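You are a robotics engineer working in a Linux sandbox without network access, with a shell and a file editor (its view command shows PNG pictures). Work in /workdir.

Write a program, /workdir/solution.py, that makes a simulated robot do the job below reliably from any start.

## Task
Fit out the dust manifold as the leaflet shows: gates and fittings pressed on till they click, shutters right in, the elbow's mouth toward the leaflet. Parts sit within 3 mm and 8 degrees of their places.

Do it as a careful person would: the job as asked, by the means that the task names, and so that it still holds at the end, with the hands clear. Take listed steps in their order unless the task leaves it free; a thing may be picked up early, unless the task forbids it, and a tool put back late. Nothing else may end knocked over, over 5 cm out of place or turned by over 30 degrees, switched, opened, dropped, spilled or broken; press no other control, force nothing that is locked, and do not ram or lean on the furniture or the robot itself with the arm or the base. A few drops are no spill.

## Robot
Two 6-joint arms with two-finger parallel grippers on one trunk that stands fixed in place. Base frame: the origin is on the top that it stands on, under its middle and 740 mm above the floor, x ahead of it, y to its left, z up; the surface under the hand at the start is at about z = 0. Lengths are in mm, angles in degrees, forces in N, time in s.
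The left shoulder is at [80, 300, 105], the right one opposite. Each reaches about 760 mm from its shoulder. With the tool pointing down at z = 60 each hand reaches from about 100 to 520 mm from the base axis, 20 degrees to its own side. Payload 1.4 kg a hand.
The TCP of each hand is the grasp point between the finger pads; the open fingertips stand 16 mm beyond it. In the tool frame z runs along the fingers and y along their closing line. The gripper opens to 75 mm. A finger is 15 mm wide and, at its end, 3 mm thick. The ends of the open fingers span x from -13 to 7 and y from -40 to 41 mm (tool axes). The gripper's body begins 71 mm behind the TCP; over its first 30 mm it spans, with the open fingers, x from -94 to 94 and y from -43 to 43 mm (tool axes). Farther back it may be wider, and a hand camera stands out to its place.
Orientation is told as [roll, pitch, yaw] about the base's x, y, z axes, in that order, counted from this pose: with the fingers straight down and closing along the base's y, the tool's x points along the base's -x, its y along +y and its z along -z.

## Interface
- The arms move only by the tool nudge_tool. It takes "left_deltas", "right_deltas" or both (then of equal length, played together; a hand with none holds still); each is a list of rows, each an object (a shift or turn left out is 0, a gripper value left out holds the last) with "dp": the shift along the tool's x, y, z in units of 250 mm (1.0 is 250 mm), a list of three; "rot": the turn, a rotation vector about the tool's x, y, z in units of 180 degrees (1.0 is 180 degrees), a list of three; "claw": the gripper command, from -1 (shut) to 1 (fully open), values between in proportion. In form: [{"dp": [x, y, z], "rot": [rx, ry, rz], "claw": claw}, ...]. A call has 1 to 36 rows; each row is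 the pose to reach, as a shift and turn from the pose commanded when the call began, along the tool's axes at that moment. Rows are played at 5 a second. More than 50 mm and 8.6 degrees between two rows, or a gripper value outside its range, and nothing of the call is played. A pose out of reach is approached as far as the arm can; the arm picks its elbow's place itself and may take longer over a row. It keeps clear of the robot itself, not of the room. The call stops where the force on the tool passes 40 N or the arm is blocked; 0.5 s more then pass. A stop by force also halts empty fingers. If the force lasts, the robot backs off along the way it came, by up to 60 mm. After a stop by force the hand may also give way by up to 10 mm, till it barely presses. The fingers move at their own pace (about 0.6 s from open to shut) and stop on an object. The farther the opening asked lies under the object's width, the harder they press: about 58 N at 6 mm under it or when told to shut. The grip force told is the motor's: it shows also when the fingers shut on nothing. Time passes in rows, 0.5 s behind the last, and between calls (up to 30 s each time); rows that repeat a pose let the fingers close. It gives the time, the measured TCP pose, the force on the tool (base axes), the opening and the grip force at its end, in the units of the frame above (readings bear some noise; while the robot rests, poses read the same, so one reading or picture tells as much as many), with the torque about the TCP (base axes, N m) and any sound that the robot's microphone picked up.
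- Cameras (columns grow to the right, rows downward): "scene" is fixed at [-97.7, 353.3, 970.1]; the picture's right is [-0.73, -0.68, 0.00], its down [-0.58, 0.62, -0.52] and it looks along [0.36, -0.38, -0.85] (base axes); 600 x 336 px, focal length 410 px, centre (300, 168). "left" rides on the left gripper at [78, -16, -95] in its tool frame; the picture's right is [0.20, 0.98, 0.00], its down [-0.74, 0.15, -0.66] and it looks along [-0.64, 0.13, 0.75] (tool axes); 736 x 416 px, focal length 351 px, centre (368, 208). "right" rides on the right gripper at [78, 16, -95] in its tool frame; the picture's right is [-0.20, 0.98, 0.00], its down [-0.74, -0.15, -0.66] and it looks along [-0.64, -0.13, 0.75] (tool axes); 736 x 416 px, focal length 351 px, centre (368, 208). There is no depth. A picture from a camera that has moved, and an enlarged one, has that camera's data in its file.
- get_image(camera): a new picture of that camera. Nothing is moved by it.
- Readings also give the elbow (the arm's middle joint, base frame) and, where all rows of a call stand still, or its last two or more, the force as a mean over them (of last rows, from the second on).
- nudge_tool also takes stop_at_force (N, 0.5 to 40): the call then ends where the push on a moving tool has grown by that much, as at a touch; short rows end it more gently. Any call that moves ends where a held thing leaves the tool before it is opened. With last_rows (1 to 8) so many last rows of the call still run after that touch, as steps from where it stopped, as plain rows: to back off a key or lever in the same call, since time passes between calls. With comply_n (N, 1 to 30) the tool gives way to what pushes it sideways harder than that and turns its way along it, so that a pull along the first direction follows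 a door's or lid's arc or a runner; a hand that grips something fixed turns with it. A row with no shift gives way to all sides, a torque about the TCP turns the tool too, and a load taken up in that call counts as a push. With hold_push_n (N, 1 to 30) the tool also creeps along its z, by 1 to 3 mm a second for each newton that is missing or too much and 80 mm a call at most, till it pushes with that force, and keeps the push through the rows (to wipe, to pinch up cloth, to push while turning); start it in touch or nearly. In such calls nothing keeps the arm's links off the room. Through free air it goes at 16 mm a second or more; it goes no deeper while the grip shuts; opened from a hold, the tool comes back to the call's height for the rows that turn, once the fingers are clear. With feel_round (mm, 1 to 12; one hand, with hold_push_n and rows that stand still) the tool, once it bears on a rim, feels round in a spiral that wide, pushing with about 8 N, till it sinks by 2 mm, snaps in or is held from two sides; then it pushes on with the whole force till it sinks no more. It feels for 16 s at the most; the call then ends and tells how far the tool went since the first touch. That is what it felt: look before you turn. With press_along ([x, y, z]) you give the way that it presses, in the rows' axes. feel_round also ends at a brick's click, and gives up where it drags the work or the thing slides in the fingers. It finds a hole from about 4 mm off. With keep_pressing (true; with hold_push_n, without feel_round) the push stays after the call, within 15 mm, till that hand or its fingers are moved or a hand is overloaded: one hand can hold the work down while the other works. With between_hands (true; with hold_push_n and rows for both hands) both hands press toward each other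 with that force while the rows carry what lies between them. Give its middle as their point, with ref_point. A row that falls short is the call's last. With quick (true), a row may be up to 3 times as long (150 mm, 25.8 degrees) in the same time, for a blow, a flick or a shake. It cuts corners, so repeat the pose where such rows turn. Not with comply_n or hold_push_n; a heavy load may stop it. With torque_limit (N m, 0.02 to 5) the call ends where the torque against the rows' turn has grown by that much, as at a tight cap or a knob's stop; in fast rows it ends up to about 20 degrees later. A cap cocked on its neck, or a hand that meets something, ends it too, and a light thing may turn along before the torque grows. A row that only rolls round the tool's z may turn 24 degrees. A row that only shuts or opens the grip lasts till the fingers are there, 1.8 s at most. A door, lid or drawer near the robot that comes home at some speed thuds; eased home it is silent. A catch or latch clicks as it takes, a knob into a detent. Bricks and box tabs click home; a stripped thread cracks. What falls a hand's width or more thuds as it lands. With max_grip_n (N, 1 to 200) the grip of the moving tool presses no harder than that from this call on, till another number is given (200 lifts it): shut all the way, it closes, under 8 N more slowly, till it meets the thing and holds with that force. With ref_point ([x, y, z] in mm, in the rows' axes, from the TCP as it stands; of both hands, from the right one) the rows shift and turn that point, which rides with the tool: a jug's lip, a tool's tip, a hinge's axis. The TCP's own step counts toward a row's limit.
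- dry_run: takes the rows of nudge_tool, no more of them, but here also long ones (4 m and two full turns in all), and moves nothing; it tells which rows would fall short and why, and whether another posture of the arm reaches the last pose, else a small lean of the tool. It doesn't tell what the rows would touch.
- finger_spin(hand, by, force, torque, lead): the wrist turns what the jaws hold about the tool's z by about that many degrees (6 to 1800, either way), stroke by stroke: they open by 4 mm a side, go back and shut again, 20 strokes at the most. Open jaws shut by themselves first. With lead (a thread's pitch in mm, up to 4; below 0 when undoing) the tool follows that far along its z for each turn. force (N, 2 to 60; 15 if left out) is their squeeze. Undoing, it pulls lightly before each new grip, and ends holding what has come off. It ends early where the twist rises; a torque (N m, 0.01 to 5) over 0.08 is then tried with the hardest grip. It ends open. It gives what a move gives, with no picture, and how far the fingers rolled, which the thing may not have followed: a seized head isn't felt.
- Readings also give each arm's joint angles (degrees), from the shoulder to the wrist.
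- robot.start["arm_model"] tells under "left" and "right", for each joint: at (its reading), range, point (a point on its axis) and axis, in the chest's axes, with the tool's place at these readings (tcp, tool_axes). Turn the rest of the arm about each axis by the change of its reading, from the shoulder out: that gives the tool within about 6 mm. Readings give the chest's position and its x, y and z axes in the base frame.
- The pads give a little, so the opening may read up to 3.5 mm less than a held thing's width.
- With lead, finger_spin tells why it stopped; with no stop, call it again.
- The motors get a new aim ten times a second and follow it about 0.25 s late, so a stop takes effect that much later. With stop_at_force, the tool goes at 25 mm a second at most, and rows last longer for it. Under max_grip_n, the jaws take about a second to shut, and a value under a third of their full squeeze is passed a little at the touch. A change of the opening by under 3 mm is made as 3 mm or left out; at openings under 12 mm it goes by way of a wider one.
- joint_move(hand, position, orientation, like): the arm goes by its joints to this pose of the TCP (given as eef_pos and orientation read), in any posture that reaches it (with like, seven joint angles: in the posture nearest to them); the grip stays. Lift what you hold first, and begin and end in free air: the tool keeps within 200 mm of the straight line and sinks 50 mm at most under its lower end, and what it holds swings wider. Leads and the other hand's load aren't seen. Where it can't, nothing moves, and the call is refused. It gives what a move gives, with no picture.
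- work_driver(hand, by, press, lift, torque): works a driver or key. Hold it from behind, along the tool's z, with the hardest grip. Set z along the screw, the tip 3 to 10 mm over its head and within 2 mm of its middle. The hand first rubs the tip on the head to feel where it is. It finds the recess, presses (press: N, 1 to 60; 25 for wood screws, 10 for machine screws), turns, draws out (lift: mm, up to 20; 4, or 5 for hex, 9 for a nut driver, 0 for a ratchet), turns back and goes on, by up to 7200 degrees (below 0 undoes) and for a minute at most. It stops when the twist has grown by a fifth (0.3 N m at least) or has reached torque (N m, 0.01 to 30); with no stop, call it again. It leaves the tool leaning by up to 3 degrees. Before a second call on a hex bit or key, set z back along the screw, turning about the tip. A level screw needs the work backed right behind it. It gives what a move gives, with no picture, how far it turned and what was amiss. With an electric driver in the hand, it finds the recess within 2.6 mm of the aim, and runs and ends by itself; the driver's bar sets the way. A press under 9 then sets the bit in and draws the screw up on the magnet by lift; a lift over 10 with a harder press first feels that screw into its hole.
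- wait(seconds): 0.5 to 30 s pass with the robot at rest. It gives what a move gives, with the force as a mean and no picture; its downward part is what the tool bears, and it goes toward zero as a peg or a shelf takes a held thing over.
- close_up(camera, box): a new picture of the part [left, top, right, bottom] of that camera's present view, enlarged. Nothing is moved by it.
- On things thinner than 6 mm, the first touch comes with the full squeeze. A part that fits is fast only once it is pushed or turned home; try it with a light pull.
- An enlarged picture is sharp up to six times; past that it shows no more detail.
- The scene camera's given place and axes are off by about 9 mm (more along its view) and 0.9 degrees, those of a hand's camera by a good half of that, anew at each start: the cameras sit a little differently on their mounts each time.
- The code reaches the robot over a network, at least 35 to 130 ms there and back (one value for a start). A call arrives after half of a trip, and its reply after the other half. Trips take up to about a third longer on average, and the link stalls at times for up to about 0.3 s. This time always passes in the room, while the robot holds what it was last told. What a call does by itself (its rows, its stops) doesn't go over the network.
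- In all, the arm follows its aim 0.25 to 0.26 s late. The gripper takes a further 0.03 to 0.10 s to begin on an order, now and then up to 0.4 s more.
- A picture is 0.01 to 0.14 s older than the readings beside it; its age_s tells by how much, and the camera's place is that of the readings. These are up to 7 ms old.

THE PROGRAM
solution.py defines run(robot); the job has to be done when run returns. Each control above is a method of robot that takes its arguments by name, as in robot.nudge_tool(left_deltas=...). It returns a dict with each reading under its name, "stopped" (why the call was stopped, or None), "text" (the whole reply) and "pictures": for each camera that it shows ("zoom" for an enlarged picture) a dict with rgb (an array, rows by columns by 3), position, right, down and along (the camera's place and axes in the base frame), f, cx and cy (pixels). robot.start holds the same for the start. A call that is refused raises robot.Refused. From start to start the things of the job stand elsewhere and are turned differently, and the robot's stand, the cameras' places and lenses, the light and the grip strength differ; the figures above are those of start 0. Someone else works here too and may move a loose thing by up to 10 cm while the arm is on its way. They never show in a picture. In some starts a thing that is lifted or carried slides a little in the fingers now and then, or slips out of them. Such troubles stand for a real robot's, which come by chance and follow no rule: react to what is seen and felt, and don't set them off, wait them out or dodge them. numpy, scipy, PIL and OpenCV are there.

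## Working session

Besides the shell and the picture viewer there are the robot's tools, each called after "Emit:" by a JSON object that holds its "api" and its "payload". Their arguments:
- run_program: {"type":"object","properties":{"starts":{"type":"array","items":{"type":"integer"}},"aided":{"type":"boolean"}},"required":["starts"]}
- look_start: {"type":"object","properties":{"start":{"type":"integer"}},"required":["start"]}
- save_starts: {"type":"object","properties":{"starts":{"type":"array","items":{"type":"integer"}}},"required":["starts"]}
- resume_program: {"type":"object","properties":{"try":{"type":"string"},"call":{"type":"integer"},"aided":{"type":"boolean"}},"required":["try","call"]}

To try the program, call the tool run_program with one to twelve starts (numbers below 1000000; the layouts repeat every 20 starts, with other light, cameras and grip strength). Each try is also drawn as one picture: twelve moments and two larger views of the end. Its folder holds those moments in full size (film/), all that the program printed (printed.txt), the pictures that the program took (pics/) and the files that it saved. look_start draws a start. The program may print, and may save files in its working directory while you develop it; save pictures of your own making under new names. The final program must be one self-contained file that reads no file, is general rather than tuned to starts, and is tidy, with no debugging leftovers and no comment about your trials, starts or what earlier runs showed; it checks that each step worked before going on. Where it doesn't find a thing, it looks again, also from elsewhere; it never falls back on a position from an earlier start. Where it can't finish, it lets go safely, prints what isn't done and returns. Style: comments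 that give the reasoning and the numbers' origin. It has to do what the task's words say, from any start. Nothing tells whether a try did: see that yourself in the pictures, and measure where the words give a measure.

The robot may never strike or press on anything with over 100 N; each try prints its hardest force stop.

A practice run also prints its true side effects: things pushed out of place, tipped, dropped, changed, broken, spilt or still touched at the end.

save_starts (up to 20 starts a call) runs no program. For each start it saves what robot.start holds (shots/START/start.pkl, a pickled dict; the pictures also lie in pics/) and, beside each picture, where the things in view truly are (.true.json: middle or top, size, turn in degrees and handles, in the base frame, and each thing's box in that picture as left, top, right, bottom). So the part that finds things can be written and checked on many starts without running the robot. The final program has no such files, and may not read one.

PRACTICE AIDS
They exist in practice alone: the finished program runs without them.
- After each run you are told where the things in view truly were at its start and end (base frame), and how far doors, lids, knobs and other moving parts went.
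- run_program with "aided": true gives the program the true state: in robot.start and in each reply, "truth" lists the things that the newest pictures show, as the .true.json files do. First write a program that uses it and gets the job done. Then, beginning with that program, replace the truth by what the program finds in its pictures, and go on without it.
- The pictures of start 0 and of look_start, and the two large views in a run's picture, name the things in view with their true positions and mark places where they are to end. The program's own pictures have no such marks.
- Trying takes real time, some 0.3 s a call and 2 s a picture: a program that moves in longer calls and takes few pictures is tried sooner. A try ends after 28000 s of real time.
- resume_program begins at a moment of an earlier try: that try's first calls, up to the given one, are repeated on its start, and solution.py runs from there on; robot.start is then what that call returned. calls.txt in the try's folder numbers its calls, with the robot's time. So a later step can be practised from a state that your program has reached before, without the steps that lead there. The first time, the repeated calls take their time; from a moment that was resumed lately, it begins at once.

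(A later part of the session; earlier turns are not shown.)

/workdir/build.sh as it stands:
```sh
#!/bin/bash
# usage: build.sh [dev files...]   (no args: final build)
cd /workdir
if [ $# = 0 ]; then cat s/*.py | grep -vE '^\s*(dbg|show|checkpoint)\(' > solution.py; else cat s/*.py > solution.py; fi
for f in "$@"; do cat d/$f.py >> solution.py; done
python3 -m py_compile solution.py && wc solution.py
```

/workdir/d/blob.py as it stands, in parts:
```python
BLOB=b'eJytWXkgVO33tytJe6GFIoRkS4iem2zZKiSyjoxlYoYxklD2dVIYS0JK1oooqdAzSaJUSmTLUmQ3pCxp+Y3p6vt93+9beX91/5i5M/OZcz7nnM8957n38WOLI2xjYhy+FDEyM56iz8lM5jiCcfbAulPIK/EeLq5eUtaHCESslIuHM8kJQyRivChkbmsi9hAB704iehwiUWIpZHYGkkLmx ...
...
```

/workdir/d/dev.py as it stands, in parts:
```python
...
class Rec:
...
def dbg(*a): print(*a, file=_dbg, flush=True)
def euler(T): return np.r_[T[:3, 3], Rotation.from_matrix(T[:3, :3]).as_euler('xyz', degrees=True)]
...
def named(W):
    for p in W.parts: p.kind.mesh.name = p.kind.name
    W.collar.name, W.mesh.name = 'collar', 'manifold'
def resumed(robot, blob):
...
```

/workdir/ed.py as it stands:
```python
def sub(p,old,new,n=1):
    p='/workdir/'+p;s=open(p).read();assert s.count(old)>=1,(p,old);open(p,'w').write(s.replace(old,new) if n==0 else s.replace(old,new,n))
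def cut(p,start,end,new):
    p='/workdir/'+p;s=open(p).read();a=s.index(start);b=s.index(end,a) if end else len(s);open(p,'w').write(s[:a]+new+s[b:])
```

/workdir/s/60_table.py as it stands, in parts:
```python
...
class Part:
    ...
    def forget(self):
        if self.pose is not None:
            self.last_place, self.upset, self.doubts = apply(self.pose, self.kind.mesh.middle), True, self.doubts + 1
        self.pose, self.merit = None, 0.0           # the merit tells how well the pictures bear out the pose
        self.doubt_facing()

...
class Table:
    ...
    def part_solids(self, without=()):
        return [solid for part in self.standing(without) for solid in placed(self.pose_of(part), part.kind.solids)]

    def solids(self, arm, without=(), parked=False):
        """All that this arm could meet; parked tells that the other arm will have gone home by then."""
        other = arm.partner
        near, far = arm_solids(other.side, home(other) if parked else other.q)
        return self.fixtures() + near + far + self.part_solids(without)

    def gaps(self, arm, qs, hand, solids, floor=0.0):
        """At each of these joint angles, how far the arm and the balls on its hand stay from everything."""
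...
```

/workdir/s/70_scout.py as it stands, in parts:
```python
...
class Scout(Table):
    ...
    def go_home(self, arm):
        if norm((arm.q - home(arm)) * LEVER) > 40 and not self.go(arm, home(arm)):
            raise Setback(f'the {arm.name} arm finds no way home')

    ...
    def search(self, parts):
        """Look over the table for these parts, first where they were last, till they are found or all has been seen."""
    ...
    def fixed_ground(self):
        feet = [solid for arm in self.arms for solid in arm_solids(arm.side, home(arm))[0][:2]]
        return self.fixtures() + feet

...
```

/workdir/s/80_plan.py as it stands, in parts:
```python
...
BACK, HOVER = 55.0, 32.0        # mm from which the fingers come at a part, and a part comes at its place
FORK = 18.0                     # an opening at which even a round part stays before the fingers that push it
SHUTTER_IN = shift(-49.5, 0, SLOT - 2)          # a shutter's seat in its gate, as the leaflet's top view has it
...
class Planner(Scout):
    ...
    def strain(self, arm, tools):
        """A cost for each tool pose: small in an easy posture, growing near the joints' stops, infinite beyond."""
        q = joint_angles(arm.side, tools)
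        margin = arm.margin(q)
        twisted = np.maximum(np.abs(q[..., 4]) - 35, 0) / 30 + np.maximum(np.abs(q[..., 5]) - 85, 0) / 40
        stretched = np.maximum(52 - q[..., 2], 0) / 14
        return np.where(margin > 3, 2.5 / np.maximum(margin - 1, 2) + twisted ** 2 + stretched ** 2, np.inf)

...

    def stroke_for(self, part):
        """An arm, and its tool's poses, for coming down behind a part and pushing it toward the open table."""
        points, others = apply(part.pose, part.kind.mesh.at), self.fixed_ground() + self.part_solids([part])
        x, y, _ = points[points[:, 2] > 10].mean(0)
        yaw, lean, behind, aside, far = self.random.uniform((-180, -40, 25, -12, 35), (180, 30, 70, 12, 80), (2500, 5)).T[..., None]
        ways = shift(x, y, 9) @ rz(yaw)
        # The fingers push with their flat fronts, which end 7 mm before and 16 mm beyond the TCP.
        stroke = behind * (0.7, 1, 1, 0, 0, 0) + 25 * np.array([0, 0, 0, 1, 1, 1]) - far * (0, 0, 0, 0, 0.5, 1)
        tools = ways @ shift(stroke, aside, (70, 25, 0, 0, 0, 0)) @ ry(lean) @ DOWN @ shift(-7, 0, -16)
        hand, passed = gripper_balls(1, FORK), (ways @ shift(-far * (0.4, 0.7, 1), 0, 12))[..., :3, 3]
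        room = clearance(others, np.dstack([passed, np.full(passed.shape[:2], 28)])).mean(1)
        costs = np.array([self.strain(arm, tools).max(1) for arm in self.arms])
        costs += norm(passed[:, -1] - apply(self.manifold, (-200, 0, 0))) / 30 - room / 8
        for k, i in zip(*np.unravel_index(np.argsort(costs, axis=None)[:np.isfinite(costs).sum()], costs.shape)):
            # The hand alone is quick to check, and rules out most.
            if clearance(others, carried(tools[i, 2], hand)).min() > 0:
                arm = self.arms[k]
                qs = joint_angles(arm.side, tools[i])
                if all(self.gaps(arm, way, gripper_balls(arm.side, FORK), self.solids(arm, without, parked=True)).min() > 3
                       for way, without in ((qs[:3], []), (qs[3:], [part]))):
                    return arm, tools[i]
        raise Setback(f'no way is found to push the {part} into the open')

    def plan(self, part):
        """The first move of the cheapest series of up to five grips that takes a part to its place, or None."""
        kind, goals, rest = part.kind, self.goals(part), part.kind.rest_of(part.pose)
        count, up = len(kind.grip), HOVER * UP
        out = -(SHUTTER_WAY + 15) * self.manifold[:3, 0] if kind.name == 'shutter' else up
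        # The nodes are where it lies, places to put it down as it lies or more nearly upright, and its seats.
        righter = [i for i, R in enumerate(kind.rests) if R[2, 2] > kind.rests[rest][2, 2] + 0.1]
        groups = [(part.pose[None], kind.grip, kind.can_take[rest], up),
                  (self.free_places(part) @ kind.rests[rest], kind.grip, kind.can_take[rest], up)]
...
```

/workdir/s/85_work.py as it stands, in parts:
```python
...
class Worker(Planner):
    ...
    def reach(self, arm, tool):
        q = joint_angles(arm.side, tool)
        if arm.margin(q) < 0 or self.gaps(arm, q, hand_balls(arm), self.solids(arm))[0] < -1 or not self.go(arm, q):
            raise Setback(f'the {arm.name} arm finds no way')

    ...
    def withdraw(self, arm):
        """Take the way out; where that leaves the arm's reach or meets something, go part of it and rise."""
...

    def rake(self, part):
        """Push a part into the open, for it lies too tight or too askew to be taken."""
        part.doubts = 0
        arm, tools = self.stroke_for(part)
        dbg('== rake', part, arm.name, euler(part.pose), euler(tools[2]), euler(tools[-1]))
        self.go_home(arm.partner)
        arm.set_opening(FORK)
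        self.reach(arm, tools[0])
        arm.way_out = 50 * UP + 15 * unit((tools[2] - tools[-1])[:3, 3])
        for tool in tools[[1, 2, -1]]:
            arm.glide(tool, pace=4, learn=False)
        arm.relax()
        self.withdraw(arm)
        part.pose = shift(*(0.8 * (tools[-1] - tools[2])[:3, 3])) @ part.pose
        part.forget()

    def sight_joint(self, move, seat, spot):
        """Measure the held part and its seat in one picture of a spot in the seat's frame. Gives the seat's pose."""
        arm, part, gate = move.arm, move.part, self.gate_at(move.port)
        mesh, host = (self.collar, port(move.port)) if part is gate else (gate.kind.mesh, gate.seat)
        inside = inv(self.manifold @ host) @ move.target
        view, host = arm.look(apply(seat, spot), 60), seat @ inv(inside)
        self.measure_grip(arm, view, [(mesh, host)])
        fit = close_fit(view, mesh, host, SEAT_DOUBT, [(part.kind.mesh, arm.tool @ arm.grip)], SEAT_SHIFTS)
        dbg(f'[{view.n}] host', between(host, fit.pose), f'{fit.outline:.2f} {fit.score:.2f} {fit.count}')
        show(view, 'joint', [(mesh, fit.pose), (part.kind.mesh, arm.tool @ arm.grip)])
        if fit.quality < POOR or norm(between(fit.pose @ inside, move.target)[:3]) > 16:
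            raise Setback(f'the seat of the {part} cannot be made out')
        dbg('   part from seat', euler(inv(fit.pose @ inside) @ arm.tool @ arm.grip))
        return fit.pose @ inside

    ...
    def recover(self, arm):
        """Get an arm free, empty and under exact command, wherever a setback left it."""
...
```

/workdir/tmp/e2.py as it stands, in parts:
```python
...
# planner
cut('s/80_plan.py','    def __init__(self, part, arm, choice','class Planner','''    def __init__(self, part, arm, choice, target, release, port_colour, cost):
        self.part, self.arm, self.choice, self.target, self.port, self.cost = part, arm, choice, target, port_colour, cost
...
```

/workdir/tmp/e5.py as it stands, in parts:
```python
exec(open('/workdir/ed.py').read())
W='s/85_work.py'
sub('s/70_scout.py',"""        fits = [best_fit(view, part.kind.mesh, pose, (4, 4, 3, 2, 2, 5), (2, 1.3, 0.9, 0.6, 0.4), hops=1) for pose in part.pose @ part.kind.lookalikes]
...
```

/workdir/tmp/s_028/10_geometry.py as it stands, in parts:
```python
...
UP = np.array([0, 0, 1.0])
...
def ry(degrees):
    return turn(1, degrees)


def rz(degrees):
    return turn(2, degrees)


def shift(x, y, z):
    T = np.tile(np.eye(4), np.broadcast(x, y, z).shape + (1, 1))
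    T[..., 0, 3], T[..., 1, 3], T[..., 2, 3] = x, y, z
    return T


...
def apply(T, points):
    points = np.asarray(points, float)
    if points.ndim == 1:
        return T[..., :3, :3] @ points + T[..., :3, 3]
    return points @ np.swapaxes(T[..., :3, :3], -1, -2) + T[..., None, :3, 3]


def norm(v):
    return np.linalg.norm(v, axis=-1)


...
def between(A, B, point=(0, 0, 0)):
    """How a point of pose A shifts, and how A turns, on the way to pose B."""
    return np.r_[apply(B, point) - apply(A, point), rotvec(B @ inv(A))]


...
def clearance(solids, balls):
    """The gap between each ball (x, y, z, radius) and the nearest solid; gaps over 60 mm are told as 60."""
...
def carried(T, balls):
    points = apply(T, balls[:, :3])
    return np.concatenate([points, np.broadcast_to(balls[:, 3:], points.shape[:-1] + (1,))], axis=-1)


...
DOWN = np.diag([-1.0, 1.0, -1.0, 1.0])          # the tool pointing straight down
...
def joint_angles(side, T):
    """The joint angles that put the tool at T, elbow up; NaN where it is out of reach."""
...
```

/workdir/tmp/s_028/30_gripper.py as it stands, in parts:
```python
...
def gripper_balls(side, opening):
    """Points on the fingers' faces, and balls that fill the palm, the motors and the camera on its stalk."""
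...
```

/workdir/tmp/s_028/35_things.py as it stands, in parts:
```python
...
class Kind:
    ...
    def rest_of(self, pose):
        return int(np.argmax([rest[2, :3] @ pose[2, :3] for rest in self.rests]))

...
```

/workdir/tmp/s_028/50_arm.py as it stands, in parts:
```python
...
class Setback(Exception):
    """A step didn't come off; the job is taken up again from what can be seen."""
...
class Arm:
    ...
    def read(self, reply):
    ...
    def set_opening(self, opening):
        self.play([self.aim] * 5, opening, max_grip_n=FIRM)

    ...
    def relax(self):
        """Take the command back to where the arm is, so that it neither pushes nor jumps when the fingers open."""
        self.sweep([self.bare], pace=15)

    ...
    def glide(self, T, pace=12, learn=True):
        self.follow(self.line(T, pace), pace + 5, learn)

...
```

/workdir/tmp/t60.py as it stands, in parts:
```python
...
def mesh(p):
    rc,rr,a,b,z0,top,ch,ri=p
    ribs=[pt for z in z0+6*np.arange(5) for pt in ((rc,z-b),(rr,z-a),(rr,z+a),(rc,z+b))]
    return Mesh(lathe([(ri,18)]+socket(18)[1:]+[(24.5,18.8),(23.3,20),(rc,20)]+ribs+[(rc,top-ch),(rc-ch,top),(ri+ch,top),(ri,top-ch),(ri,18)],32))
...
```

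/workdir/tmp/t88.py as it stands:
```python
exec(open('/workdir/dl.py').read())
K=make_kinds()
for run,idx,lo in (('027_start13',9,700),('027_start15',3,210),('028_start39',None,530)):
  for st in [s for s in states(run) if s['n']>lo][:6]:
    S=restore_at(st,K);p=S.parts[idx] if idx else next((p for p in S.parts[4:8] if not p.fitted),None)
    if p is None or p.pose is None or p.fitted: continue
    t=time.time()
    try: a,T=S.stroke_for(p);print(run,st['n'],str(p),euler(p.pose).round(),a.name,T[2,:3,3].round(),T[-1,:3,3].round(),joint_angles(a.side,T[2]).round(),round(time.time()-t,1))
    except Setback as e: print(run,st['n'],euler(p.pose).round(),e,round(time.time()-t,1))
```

```bash
cd /workdir && export OMP_NUM_THREADS=1 OPENBLAS_NUM_THREADS=1; cp s/80_plan.py tmp/80_sidepush.py; cat > tmp/e.py <<'E'
exec(open('/workdir/ed.py').read())
cut('s/80_plan.py','    def stroke_for(','    def plan(','''    def stroke_for(self, part):
        """An arm, and its tool's poses, for setting the fingertips on a part and dragging it toward the open table."""
        points, others = apply(part.pose, part.kind.mesh.at), self.fixed_ground() + self.part_solids([part])
        top = points[points[:, 2] > points[:, 2].max() - 8].mean(0)
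        way, yaw, lean = self.random.uniform((-180, -180, -40), (180, 180, 30), (2000, 3)).T[..., None]
        stroke = (shift(*top) @ rz(way) @ shift((0, 0, 30, 60, 90), 0, 0))[..., :3, 3]
        # The arm is so soft that a command 13 mm into the part presses on it with some 5 N.
        tips = stroke + np.outer((35, -13, -13, -13, -13), UP)
        tools = shift(*np.moveaxis(tips, -1, 0)) @ rz(yaw) @ ry(lean) @ DOWN @ shift(-2, 0, -16)
        room = clearance(others, np.dstack([stroke[:, 2:, :2], np.full((len(way), 3, 2), 25)]))
        costs = np.array([self.strain(arm, tools).max(1) for arm in self.arms])
        costs += np.where(room.min(1) > -5, norm(stroke[:, -1] - apply(self.manifold, (-200, 0, 0))) / 30 - room.mean(1) / 8, np.inf)
        for k, i in zip(*np.unravel_index(np.argsort(costs, axis=None)[:np.isfinite(costs).sum()], costs.shape)):
            arm = self.arms[k]
            hand = gripper_balls(arm.side, FORK)
            # The hand alone is quick to check, and rules out most.
            if clearance(others, carried(tools[i, 1], hand)).min() > 3:
                if self.gaps(arm, joint_angles(arm.side, tools[i]), hand, self.solids(arm, [part], parked=True), -10).min() > 3:
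                    return arm, tools[i]
        raise Setback(f'no way is found to drag the {part} into the open')

''')
sub('s/80_plan.py','an opening at which even a round part stays before the fingers that push it','an opening at which the fingertips straddle the back of a round part')
cut('s/85_work.py','    def rake(','    def sight_joint(','''    def rake(self, part):
        """Drag a part into the open, for it lies too tight or too askew to be taken."""
        part.doubts = 0
        arm, tools = self.stroke_for(part)
        dbg('== rake', part, arm.name, euler(part.pose), euler(tools[1]), euler(tools[-1]))
        self.go_home(arm.partner)
        arm.set_opening(FORK)
        self.reach(arm, tools[0])
        arm.way_out = 50 * UP
        for tool in tools[[1, -1]]:
            arm.glide(tool, pace=4, learn=False)
            dbg('  raked', between(tool, arm.tool), arm.force)
        arm.relax()
        self.withdraw(arm)
        part.pose = shift(*(0.6 * (tools[-1] - tools[1])[:3, 3])) @ part.pose
        part.forget()

''')
E
python3 tmp/e.py; sed -i 's/T\[2,/T[1,/; s/T\[2\]/T[1]/g; s/T\[3\]/T[1]/' tmp/t88.py tmp/t90.py; python3 tmp/t88.py; python3 tmp/t90.py 2>/dev/null; cat res.py; ls d
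```

```text
027_start13 708 grey reducer [ 558. -393.   27.  180.   75.  -51.] right [ 546. -381.   48.] [ 463. -415.   48.] [ -7.  35.  77.  41. -14. -27.] 0.0
028_start39 536 [ 425.  -78.   17. -180.   14. -162.] no way is found to drag the steel shutter into the open 0.6
cap 0 [  67. -209.] right [ 44. -78.] [17. 38. 79. 37.  2.  4.] 0.0
cap 2 [  18. -256.] right [-81. -39.] [ 12.  22. 104.  24.   6.  10.] 0.0
cuff 1 [ 71. 258.] left [-89. -16.] [ 2. 27. 92. 30.  2.  4.] 0.0
cap 1 [ 36. 213.] left [-83.  35.] [  4.  27.  91.  44. -33. -60.] 0.0
reducer 0 [ 40. 217.] left [-84.  33.] [-5. 30. 80. 52. 14. 37.] 0.0
gate 10 [ 47. 226.] left [-88.  18.] [-2. 36. 71. 57.  0.  0.] 0.0
34 of 40 have a plan
# usage: res.py RUN [checkpoint call or -1] [moves] : writes d/blob.py, builds, prints the call to resume at
import sys;exec(open('/workdir/dl.py').read())
import base64,zlib
C=[e[2] for e in load(sys.argv[1],False) if e[1]=='note:checkpoint'];n=int(sys.argv[2]) if len(sys.argv)>2 else -1
c=[c for c in C if n<0 or c['state']['n']<=n][-1]
open('/workdir/d/blob.py','w').write(f"BLOB={base64.b64encode(zlib.compress(pickle.dumps(c['state'])))!r}\nMOVES={sys.argv[3] if len(sys.argv)>3 else 99}\n")
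os.system('/workdir/build.sh dev blob '+(sys.argv[4] if len(sys.argv)>4 else 'go'));print('resume',sys.argv[1],'at',c['state']['n'],c['label'])
blob.py
dev.py
dry.py
dry2.py
entry.py
fake.py
far.py
fric.py
full.py
go.py
survey.py
```

```bash
cd /workdir && export OMP_NUM_THREADS=1 OPENBLAS_NUM_THREADS=1; cat > d/rake.py <<'E'
def run(robot):
    global _robot
    _robot = robot = Rec(robot); W, stages = resumed(robot, BLOB); named(W)
    def near(p): 
        c = apply(p.pose, p.kind.mesh.middle)
        t = min(robot.truth, key=lambda t: norm(np.subtract(t['centre'], c))); return t['name'][:14], t['centre'], t.get('tilt')
    for i in (2, 3, 4, 5, 8, 9, 10, 11):
        p = W.parts[i]
        try:
            for a in W.arms: W.recover(a)
            before = apply(p.pose, p.kind.mesh.middle); W.rake(p); W.search([p])
            print(p, before.round(), p.last_place.round(), p.pose is not None and (apply(p.pose, p.kind.mesh.middle).round(), p.kind.rest_of(p.pose), near(p)))
        except Setback as e: print(p, e)
E
grep -n checkpoint runs/028_start19/debug.txt | head -5; python3 res.py 028_start19 70 99 rake
```

```text
1:[10] checkpoint step
12:[46] checkpoint step
14:[92] checkpoint step
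16:[96] checkpoint step
18:[100] checkpoint step
  2289  16124 132725 solution.py
resume 028_start19 at 46 step
```

```bash
cd /workdir && python3 res.py 028_start19 92 99 rake
```

```text
  2289  16124 134569 solution.py
resume 028_start19 at 92 step
```

Emit:
{"api": "resume_program", "payload": {"try": "028_start19", "call": 92, "aided": true}}

```text
start 19: the program ran to its end; ended at 512 s after 105 calls; force stops 0; side effects: none; picture: runs/029_start19/film.png
truly, at the start (base frame, mm): gate shutter middle [199.0, 112.0, 10.0], turned 93.0 degrees; gate shutter middle [261.0, -8.0, 10.0], turned -122.0 degrees; gate shutter middle [252.0, 344.0, 10.0], turned -163.0 degrees; red blast gate middle [375.0, 2.0, 25.0], turned 137.0 degrees; black elbow middle [450.0, 325.0, 23.0], turned 138.0 degrees; yellow blast gate middle [342.0, 149.0, 25.0], turned 8.0 degrees; grey reducer middle [566.0, -284.0, 21.0], turned 3.0 degrees; green blast gate middle [476.0, -266.0, 25.0], turned 179.0 degrees; ribbed hose cuff middle [494.0, 436.0, 27.0], turned 145.0 degrees; blue blast gate middle [239.0, 195.0, 25.0], turned -66.0 degrees; blanking cap middle [324.0, -323.0, 12.0], turned -92.0 degrees; pointed infill middle [380.0, -446.0, 10.0], turned 0.0 degrees; pointed infill middle [500.0, -446.0, 10.0], turned 0.0 degrees; under bar middle [438.0, -496.0, 10.0], turned 0.0 degrees; under bar middle [438.0, -540.0, 10.0], turned 0.0 degrees; frame stile middle [428.0, -592.0, 10.0], turned 0.0 degrees
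truly, at the end (base frame, mm): gate shutter middle [199.0, 112.0, 10.0], turned 93.0 degrees; gate shutter middle [262.0, -8.0, 10.0], turned -122.0 degrees; gate shutter middle [252.0, 344.0, 10.0], turned -163.0 degrees; gate shutter middle [201.0, -204.0, 10.0], turned -50.0 degrees; red blast gate middle [354.0, -65.0, 25.0], turned 136.0 degrees; black elbow middle [429.0, 328.0, 25.0], turned 146.0 degrees; yellow blast gate middle [342.0, 149.0, 25.0], turned 8.0 degrees; grey reducer middle [586.0, -278.0, 20.0], turned 48.0 degrees; green blast gate middle [413.0, -255.0, 25.0], turned 168.0 degrees; ribbed hose cuff middle [533.0, 393.0, 24.0], turned -122.0 degrees; blue blast gate middle [178.0, 249.0, 25.0], turned -71.0 degrees; blanking cap middle [310.0, -261.0, 12.0], turned -93.0 degrees; pointed infill middle [380.0, -446.0, 10.0], turned 0.0 degrees; pointed infill middle [500.0, -446.0, 10.0], turned 0.0 degrees; under bar middle [438.0, -496.0, 10.0], turned 0.0 degrees; under bar middle [438.0, -540.0, 10.0], turned 0.0 degrees
green gate [ 482. -272.   26.] [ 430. -256.   26.] (array([ 418., -262.,   23.]), 0, ('green blast ga', [413.0, -255.0, 25.0], 0))
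blue gate [251. 195.  25.] [209. 228.  25.] (array([187., 250.,  26.]), 0, ('blue blast gat', [178.0, 249.0, 25.0], 0))
steel shutter [ 199. -216.    8.] [ 218. -166.    8.] (array([ 206., -212.,    8.]), 0, ('gate shutter', [201.0, -204.0, 10.0], 0))
steel shutter [270. -10.   7.] [321.   9.   7.] (array([269., -14.,   5.]), 0, ('gate shutter', [262.0, -8.0, 10.0], 0))
black elbow [461. 326.  25.] [408. 317.  25.] (array([441., 322.,  18.]), 1, ('black elbow', [429.0, 328.0, 25.0], 126))
grey reducer [ 576. -296.   19.] [ 587. -243.   19.] (array([ 591., -284.,   18.]), 1, ('grey reducer', [586.0, -278.0, 20.0], 104))
orange cuff [502. 431.  26.] [539. 392.  26.] (array([544., 391.,  20.]), 1, ('ribbed hose cu', [533.0, 393.0, 24.0], 94))
white cap [ 329. -329.   11.] [ 303. -282.   11.] (array([ 318., -265.,   13.]), 0, ('blanking cap', [310.0, -261.0, 12.0], 0))
```

```bash
cd /workdir && export OMP_NUM_THREADS=1 OPENBLAS_NUM_THREADS=1; cat > tmp/e.py <<'E'
exec(open('/workdir/ed.py').read())
sub('s/80_plan.py','''        stroke = (shift(*top) @ rz(way) @ shift((0, 0, 30, 60, 90), 0, 0))[..., :3, 3]
        # The arm is so soft that a command 13 mm into the part presses on it with some 5 N.
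        tips = stroke + np.outer((35, -13, -13, -13, -13), UP)
''','''        # The tips come down a little beyond its top, to hook it. The arm is so soft that 14 mm too low press with 5 N.
        stroke = (shift(*top) @ rz(way) @ shift((-18, -18, 30, 55, 80), 0, 0))[..., :3, 3]
        tips = np.maximum(stroke + np.outer((35, -14, -14, -14, -14), UP), (-np.inf, -np.inf, 6))
''')
sub('s/80_plan.py',"(-200, 0, 0))) / 30 - room.mean(1) / 8","(-200, 0, 0))) / 20 - room.mean(1) / 12")
sub('d/rake.py','(2, 3, 4, 5, 8, 9, 10, 11)','(2, 4, 5, 6, 7, 8, 9, 11)')
E
python3 tmp/e.py; python3 tmp/t88.py; python3 tmp/t90.py 2>/dev/null; grep raked runs/029_start19/debug.txt | head -20 | cut -c1-100;  python3 res.py 028_start19 92 99 rake
```

```text
027_start13 708 grey reducer [ 558. -393.   27.  180.   75.  -51.] right [ 564. -380.   48.] [ 467. -389.   48.] [ -8.  41.  68.  46. -10. -19.] 0.0
028_start39 536 [ 425.  -78.   17. -180.   14. -162.] no way is found to drag the steel shutter into the open 0.5
cap 0 [  67. -209.] right [-48. -86.] [14. 38. 80. 34. 21. 34.] 0.1
cap 2 [  18. -256.] right [-97. -11.] [13. 35. 81. 45. -0. -1.] 0.0
cuff 1 [ 71. 258.] left [-95. -26.] [  5.  44.  62.  58. -14. -40.] 0.0
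cap 1 [ 36. 213.] left [-90.  38.] [  3.  31.  86.  45. -32. -58.] 0.0
reducer 0 [ 40. 217.] left [-92.  33.] [-5. 29. 83. 44.  7. 15.] 0.0
gate 10 [ 47. 226.] left [-97.  16.] [-2. 36. 72. 52. -1. -3.] 0.0
34 of 40 have a plan
  raked [ 2.95  1.21  3.25  0.06 -1.1  -0.21] [0.4 0.2 1.7]
  raked [ 7.49 -1.02  5.31  0.44 -2.24 -0.47] [ 3.3 -0.3  1.6]
  raked [-0.18  3.9   9.    1.06 -0.73  0.42] [-1.5 -0.1  3.9]
  raked [ 6.74  1.81 10.6   1.61 -0.82 -0.56] [ 0.2 -4.6  0.4]
  raked [  0.88 -13.43  23.38  -4.34  -0.01  -0.85] [0.1 0.1 4.6]
  raked [-2.41 -4.37  1.46 -1.   -0.11 -0.32] [ 0.6 -2.3  0.8]
  raked [-2.06  1.02 20.57 -0.56 -0.46 -0.8 ] [-0.7  2.1 16.9]
  raked [ 0.35  0.89  0.77 -0.19 -0.21 -0.24] [-1.7  1.7 -0.2]
  raked [ 4.65  3.34 11.04  0.55 -1.43  0.29] [-0.7  0.8  6.7]
  raked [-0.59  3.05 -1.37  0.66 -0.02 -1.86] [1.9 1.3 0.1]
  raked [ 8.02 -0.87 15.   -0.85 -2.59 -0.1 ] [-1.   0.   5.4]
  raked [ 0.13 -2.16  1.31  0.35 -0.01 -0.42] [-3.3 -2.   0. ]
  raked [ 4.55  1.19  5.47  0.38 -1.12 -0.31] [0.2 0.  1.7]
  raked [ 1.52 -0.21  1.89 -0.19 -0.66 -0.21] [-2.2 -0.3  0.4]
  raked [-1.44 -0.82 19.2   0.07 -0.19  0.31] [-2.2  1.4 19.6]
  raked [ 26.88 -11.92  20.63  -2.99  -7.79  -0.69] [ 1.3 -4.7 12.4]
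  2289  16133 134635 solution.py
resume 028_start19 at 92 step
```

Emit:
{"api": "resume_program", "payload": {"try": "028_start19", "call": 92, "aided": true}}

```text
start 19: the program ran to its end; ended at 522 s after 102 calls; force stops 0; side effects: none; picture: runs/030_start19/film.png
truly, at the start (base frame, mm): gate shutter middle [199.0, 112.0, 10.0], turned 93.0 degrees; gate shutter middle [261.0, -8.0, 10.0], turned -122.0 degrees; gate shutter middle [252.0, 344.0, 10.0], turned -163.0 degrees; red blast gate middle [375.0, 2.0, 25.0], turned 137.0 degrees; black elbow middle [450.0, 325.0, 23.0], turned 138.0 degrees; yellow blast gate middle [342.0, 149.0, 25.0], turned 8.0 degrees; grey reducer middle [566.0, -284.0, 21.0], turned 3.0 degrees; green blast gate middle [476.0, -266.0, 25.0], turned 179.0 degrees; ribbed hose cuff middle [494.0, 436.0, 27.0], turned 145.0 degrees; blue blast gate middle [239.0, 195.0, 25.0], turned -66.0 degrees; blanking cap middle [324.0, -323.0, 12.0], turned -92.0 degrees; pointed infill middle [380.0, -446.0, 10.0], turned 0.0 degrees; pointed infill middle [500.0, -446.0, 10.0], turned 0.0 degrees; under bar middle [438.0, -496.0, 10.0], turned 0.0 degrees; under bar middle [438.0, -540.0, 10.0], turned 0.0 degrees; frame stile middle [428.0, -592.0, 10.0], turned 0.0 degrees
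truly, at the end (base frame, mm): gate shutter middle [345.0, 6.0, 10.0], turned -128.0 degrees; gate shutter middle [239.0, 245.0, 32.0], turned -171.0 degrees; gate shutter middle [229.0, -124.0, 10.0], turned -24.0 degrees; red blast gate middle [354.0, -65.0, 25.0], turned 136.0 degrees; black elbow middle [381.0, 317.0, 23.0], turned 131.0 degrees; yellow blast gate middle [342.0, 149.0, 25.0], turned 8.0 degrees; grey reducer middle [532.0, -263.0, 31.0], turned 137.0 degrees; green blast gate middle [396.0, -237.0, 25.0], turned -179.0 degrees; ribbed hose cuff middle [494.0, 436.0, 27.0], turned 145.0 degrees; blue blast gate middle [239.0, 193.0, 25.0], turned -66.0 degrees; blanking cap middle [297.0, -265.0, 12.0], turned -95.0 degrees; halved infill middle [265.0, -530.0, 10.0], turned -90.0 degrees; pointed infill middle [380.0, -446.0, 10.0], turned 0.0 degrees; under bar middle [438.0, -496.0, 10.0], turned 0.0 degrees; under bar middle [438.0, -540.0, 10.0], turned 0.0 degrees; pointed infill middle [500.0, -446.0, 10.0], turned 0.0 degrees
green gate [ 482. -272.   26.] [ 426. -256.   26.] (array([ 401., -244.,   23.]), 0, ('green blast ga', [396.0, -237.0, 25.0], 0))
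steel shutter [ 198. -216.    8.] [ 227. -165.    8.] (array([ 235., -131.,    8.]), 0, ('gate shutter', [229.0, -124.0, 10.0], 0))
steel shutter [268. -13.   8.] [323.   8.   8.] (array([354.,  -1.,   5.]), 0, ('gate shutter', [345.0, 6.0, 10.0], 0))
steel shutter [259. 344.   6.] [248. 286.   6.] (array([248., 232.,   4.]), 1, ('gate shutter', [239.0, 245.0, 32.0], 42))
steel shutter [206. 108.   8.] [228.  53.   8.] (array([243.,  59.,  10.]), 0, ('gate shutter', [236.0, 59.0, 10.0], 0))
black elbow [459. 323.  21.] [401. 316.  21.] (array([390., 315.,  20.]), 1, ('black elbow', [381.0, 317.0, 23.0], 99))
grey reducer [ 571. -293.   17.] [ 526. -256.   17.] (array([ 538., -272.,   29.]), 0, ('grey reducer', [532.0, -263.0, 31.0], 0))
white cap [ 330. -331.   10.] [ 298. -282.   10.] (array([ 300., -273.,   11.]), 0, ('blanking cap', [297.0, -265.0, 12.0], 0))
```

```bash
cd /workdir && ls && wc -l s/*.py && cat build.sh
```

```text
__pycache__
build.sh
d
dl.py
dump.py
ed.py
exp
lib.py
mont.py
pics
res.py
runs
s
sh.py
shots
solution.py
src
start0
tmp
    10 s/00_head.py
   190 s/10_geometry.py
    83 s/20_mesh.py
    64 s/30_gripper.py
   192 s/35_things.py
   193 s/40_vision.py
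    66 s/45_manifold.py
   107 s/47_parts.py
   319 s/50_arm.py
   184 s/60_table.py
   204 s/70_scout.py
   169 s/80_plan.py
   326 s/85_work.py
    90 s/90_run.py
  2197 total
#!/bin/bash
# usage: build.sh [dev files...]   (no args: final build)
cd /workdir
if [ $# = 0 ]; then cat s/*.py | grep -vE '^\s*(dbg|show|checkpoint)\(' > solution.py; else cat s/*.py > solution.py; fi
for f in "$@"; do cat d/$f.py >> solution.py; done
python3 -m py_compile solution.py && wc solution.py
```

```bash
cd /workdir && cat s/80_plan.py
```

```text
# ---------------------------------------------------------------------------------------------
# Planning the grips. Few parts lie so that one arm can take them straight to their place: most are
# first put down nearer, turned or stood up, and gripped anew, by either arm.

BACK, HOVER = 55.0, 32.0        # mm from which the fingers come at a part, and a part comes at its place
FORK = 18.0                     # an opening at which the fingertips straddle the back of a round part
SHUTTER_IN = shift(-49.5, 0, SLOT - 2)          # a shutter's seat in its gate, as the leaflet's top view has it
SHUTTER_WAY = 56.5                              # from its tip at the slot's mouth to its seat


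class Move:
    """One grip: the arm takes the part with it to the target, which is a port's seat or a pose on the table."""

    def __init__(self, part, arm, choice, target, release, port_colour, cost):
        self.part, self.arm, self.choice, self.target, self.port, self.cost = part, arm, choice, target, port_colour, cost
        self.grip, self.width = part.kind.grip[choice % len(part.kind.grip)], part.kind.width[choice % len(part.kind.grip)]
        self.release = release          # the part's pose when the fingers open


class Planner(Scout):
    def gate_at(self, colour):
        return next(part for part in self.parts if part.kind.name == 'gate' and part.colour == colour)

    def seat_for(self, part, colour):
        """Where a part belongs at this port, in the manifold's frame."""
        gate = port(colour) @ shift(0, 0, RING - GATE_BODY[0])
        if part.kind.name == 'gate':
            return gate
        return self.gate_at(colour).seat @ SHUTTER_IN if part.kind.name == 'shutter' else gate @ shift(0, 0, GATE_BODY[1])

    def goals(self, part):
        taken = [other.port for other in self.parts if other.kind is part.kind]
        turns = range(-90, 91, 15) if part.kind.is_round else [0]
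        return [(colour, self.manifold @ self.seat_for(part, colour) @ rz(a)) for colour in part.ports if colour not in taken
                for a in turns]

    def free_places(self, part, count=450):
        """Places on the open table in front of the manifold, drawn at random and turned at random."""
        x, y, yaw = self.random.uniform((-330, -400, -180), (-115, 480, 180), (6 * count, 3)).T
        places = self.manifold @ shift(x, y, 0) @ rz(yaw)
        room = clearance(self.fixed_ground() + self.part_solids([part]), np.c_[places[:, :3, 3] + (0, 0, 15), np.full(len(x), 45)])
        return places[(room > 22) & (places[:, 0, 3] > 150)][:count]

    def strain(self, arm, tools):
        """A cost for each tool pose: small in an easy posture, growing near the joints' stops, infinite beyond."""
        q = joint_angles(arm.side, tools)
        margin = arm.margin(q)
        twisted = np.maximum(np.abs(q[..., 4]) - 35, 0) / 30 + np.maximum(np.abs(q[..., 5]) - 85, 0) / 40
        stretched = np.maximum(52 - q[..., 2], 0) / 14
        return np.where(margin > 3, 2.5 / np.maximum(margin - 1, 2) + twisted ** 2 + stretched ** 2, np.inf)

    def grip_costs(self, poses, grips, allowed, leaving):
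        """For each pose, arm and grip, the cost of the worst posture at the grip and at the ends of its straight ways."""
        costs = np.full((len(poses), 2, len(grips)), np.inf)
        for k, (arm, allowed) in enumerate(zip(self.arms, np.broadcast_to(allowed, (2, len(grips))))):
            tools = poses[:, None] @ grips[allowed]
            cost = self.strain(arm, tools)
            i, j = np.nonzero(np.isfinite(cost))
            for end in (tools[i, j] @ shift(0, 0, -BACK), shift(*leaving) @ tools[i, j]):
                cost[i, j] = np.maximum(cost[i, j], self.strain(arm, end))
            costs[:, k, allowed] = cost + 1
        return costs.reshape(len(poses), 2 * len(grips))

    def room_for(self, arm, tool, width, leaving, without):
        """The least clearance while the open hand comes at a grip, and while it takes the part away."""
        tools = np.r_[tool @ shift(0, 0, -np.array([0, 12, 30, BACK])), shift(*np.outer(leaving, (0.5, 1))) @ tool]
        qs, hand, other = joint_angles(arm.side, tools), gripper_balls(arm.side, opening_for(width)), arm.partner
        # The robot keeps clear of itself by its readings, and gives the other arm's shoulder 10 mm more.
        as_read = carried(tool_pose(arm.side, qs - arm.offset), hand)
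        allowed = clearance(arm_solids(other.side, home(other) - other.offset)[0][-1:], as_read).min() - 10
        return min(allowed, self.gaps(arm, qs, hand, self.solids(arm, without, parked=True), floor=-60).min())

    def parking_place(self, arm):
        """A free place where the arm can put its load down again as it lay, however it has slid in the fingers."""
        part, grip = arm.part, inv(arm.grip)
        places = self.free_places(part) @ part.kind.rests[part.kind.rest_of(part.pose)]
        costs = self.grip_costs(places, grip[None], True, HOVER * UP)[:, self.arms.index(arm)]
        costs += norm(places[:, :3, 3] - arm.tool[:3, 3]) / 300
        for i in np.argsort(costs)[:30]:
            if np.isfinite(costs[i]) and self.room_for(arm, places[i] @ grip, arm.opening, HOVER * UP, [part]) > 8:
                return places[i]
        raise Setback(f'no place is found to put the {part} down')

    def stroke_for(self, part):
        """An arm, and its tool's poses, for setting the fingertips on a part and dragging it toward the open table."""
        points, others = apply(part.pose, part.kind.mesh.at), self.fixed_ground() + self.part_solids([part])
        top = points[points[:, 2] > points[:, 2].max() - 8].mean(0)
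        way, yaw, lean = self.random.uniform((-180, -180, -40), (180, 180, 30), (2000, 3)).T[..., None]
        # The tips come down a little beyond its top, to hook it. The arm is so soft that 14 mm too low press with 5 N.
        stroke = (shift(*top) @ rz(way) @ shift((-18, -18, 30, 55, 80), 0, 0))[..., :3, 3]
        tips = np.maximum(stroke + np.outer((35, -14, -14, -14, -14), UP), (-np.inf, -np.inf, 6))
        tools = shift(*np.moveaxis(tips, -1, 0)) @ rz(yaw) @ ry(lean) @ DOWN @ shift(-2, 0, -16)
        room = clearance(others, np.dstack([stroke[:, 2:, :2], np.full((len(way), 3, 2), 25)]))
        costs = np.array([self.strain(arm, tools).max(1) for arm in self.arms])
        costs += np.where(room.min(1) > -5, norm(stroke[:, -1] - apply(self.manifold, (-200, 0, 0))) / 20 - room.mean(1) / 12, np.inf)
        for k, i in zip(*np.unravel_index(np.argsort(costs, axis=None)[:np.isfinite(costs).sum()], costs.shape)):
            arm = self.arms[k]
            hand = gripper_balls(arm.side, FORK)
            # The hand alone is quick to check, and rules out most.
            if clearance(others, carried(tools[i, 1], hand)).min() > 3:
                if self.gaps(arm, joint_angles(arm.side, tools[i]), hand, self.solids(arm, [part], parked=True), -10).min() > 3:
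                    return arm, tools[i]
        raise Setback(f'no way is found to drag the {part} into the open')

    def plan(self, part):
        """The first move of the cheapest series of up to five grips that takes a part to its place, or None."""
        kind, goals, rest = part.kind, self.goals(part), part.kind.rest_of(part.pose)
        count, up = len(kind.grip), HOVER * UP
        out = -(SHUTTER_WAY + 15) * self.manifold[:3, 0] if kind.name == 'shutter' else up
        # The nodes are where it lies, places to put it down as it lies or more nearly upright, and its seats.
        righter = [i for i, R in enumerate(kind.rests) if R[2, 2] > kind.rests[rest][2, 2] + 0.1]
        groups = [(part.pose[None], kind.grip, kind.can_take[rest], up),
                  (self.free_places(part) @ kind.rests[rest], kind.grip, kind.can_take[rest], up)]
        groups += [(self.free_places(part, 60 if i else 450) @ kind.rests[i], kind.tipped[i] @ kind.grip, kind.can_put[i], up) for i in righter]
        groups += [(np.array([pose for _, pose in goals]), kind.grip, kind.fits, out)]
        poses, costs = np.concatenate([g[0] for g in groups]), np.concatenate([self.grip_costs(*g) for g in groups])
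        group = np.repeat(np.arange(len(groups)), [len(g[0]) for g in groups])
        is_seat = group == len(groups) - 1
        # A grip that leaves the part tipped is not there once it has settled, and none takes it from a seat.
        gone = np.array([np.abs(g[1] - kind.grip).max((1, 2)) > 1e-6 for g in groups])[group] | is_seat[:, None]
        # Fingertips on the table may catch, and a gate that slips from its collar is spun and skips far off.
        no_taking = np.tile(np.where(gone, np.inf, 3 * kind.scraping + 2.5 * (kind.width == GATE_COLLAR)), 2)
        # With a lean of 24 degrees the camera sees the joint best; with more, a hard press swings the part in the pads.
        swinging = np.maximum(kind.lean - 26, 0) / 9 * (kind.name != 'shutter')
        costs[is_seat] += np.tile(((kind.lean - 24) / 20) ** 2 + swinging ** 2, 2)
        for failed in part.failed:
            costs[0, failed] += 3
        checked = set()
        for _ in range(600):
            # onward[n][node, grip]: the cost from putting the part there with that grip, with n more grips to come.
            taking, onward = costs + no_taking, [np.where(is_seat[:, None], costs, np.inf)]
            for _ in range(4):
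                further = (taking + onward[-1].min(0)).min(1, keepdims=True)
                further[0] = np.inf
                onward.append(costs + further)
            totals = [(taking[0] + each.min(0)).min() for each in onward]
            if not np.isfinite(min(totals)):
                return None
            node, series = 0, []
            for each in onward[int(np.argmin(totals))::-1]:
                grip = int(np.argmin(taking[node] + each.min(0)))
                series += [(node, grip), (int(np.argmin(each[:, grip])), grip)]
                node = series[-1][0]
            colour = goals[node - len(poses)][0]
            # Clearance is slow to reckon, so it is added only to the grips that come up as the best.
            fresh = [step for step in series if step not in checked]
            if not fresh:
                node, grip = series[1]
                release = poses[node] @ groups[group[node]][1][grip % count] @ inv(kind.grip[grip % count])
                return Move(part, self.arms[grip // count], grip, poses[node], release, colour if is_seat[node] else None, min(totals))
            for node, grip in fresh:
                checked.add((node, grip))
                _, grips, _, leaving = groups[group[node]]
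                without = [part] + self.at_port(colour) * int(is_seat[node])
                room = self.room_for(self.arms[grip // count], poses[node] @ grips[grip % count], kind.width[grip % count], leaving, without)
                costs[node, grip] += np.inf if room < 2.5 else max(0, (5 if is_seat[node] else 12) - room) / 5
                if room < 2.5:
                    break
        return None


def make_stages(kinds):
    """The leaflet's steps, in their order: the gates, the shutters, and the fittings on the gates."""
    fittings = ('elbow', 'black'), ('reducer', 'grey'), ('cuff', 'orange'), ('cap', 'white')
    return [[Part(kinds['gate'], colour, [colour]) for colour in PORTS],
            [Part(kinds['shutter'], 'steel', PORTS) for _ in PORTS],
            [Part(kinds[name], colour, [where]) for (name, colour), where in zip(fittings, PORTS)]]
```

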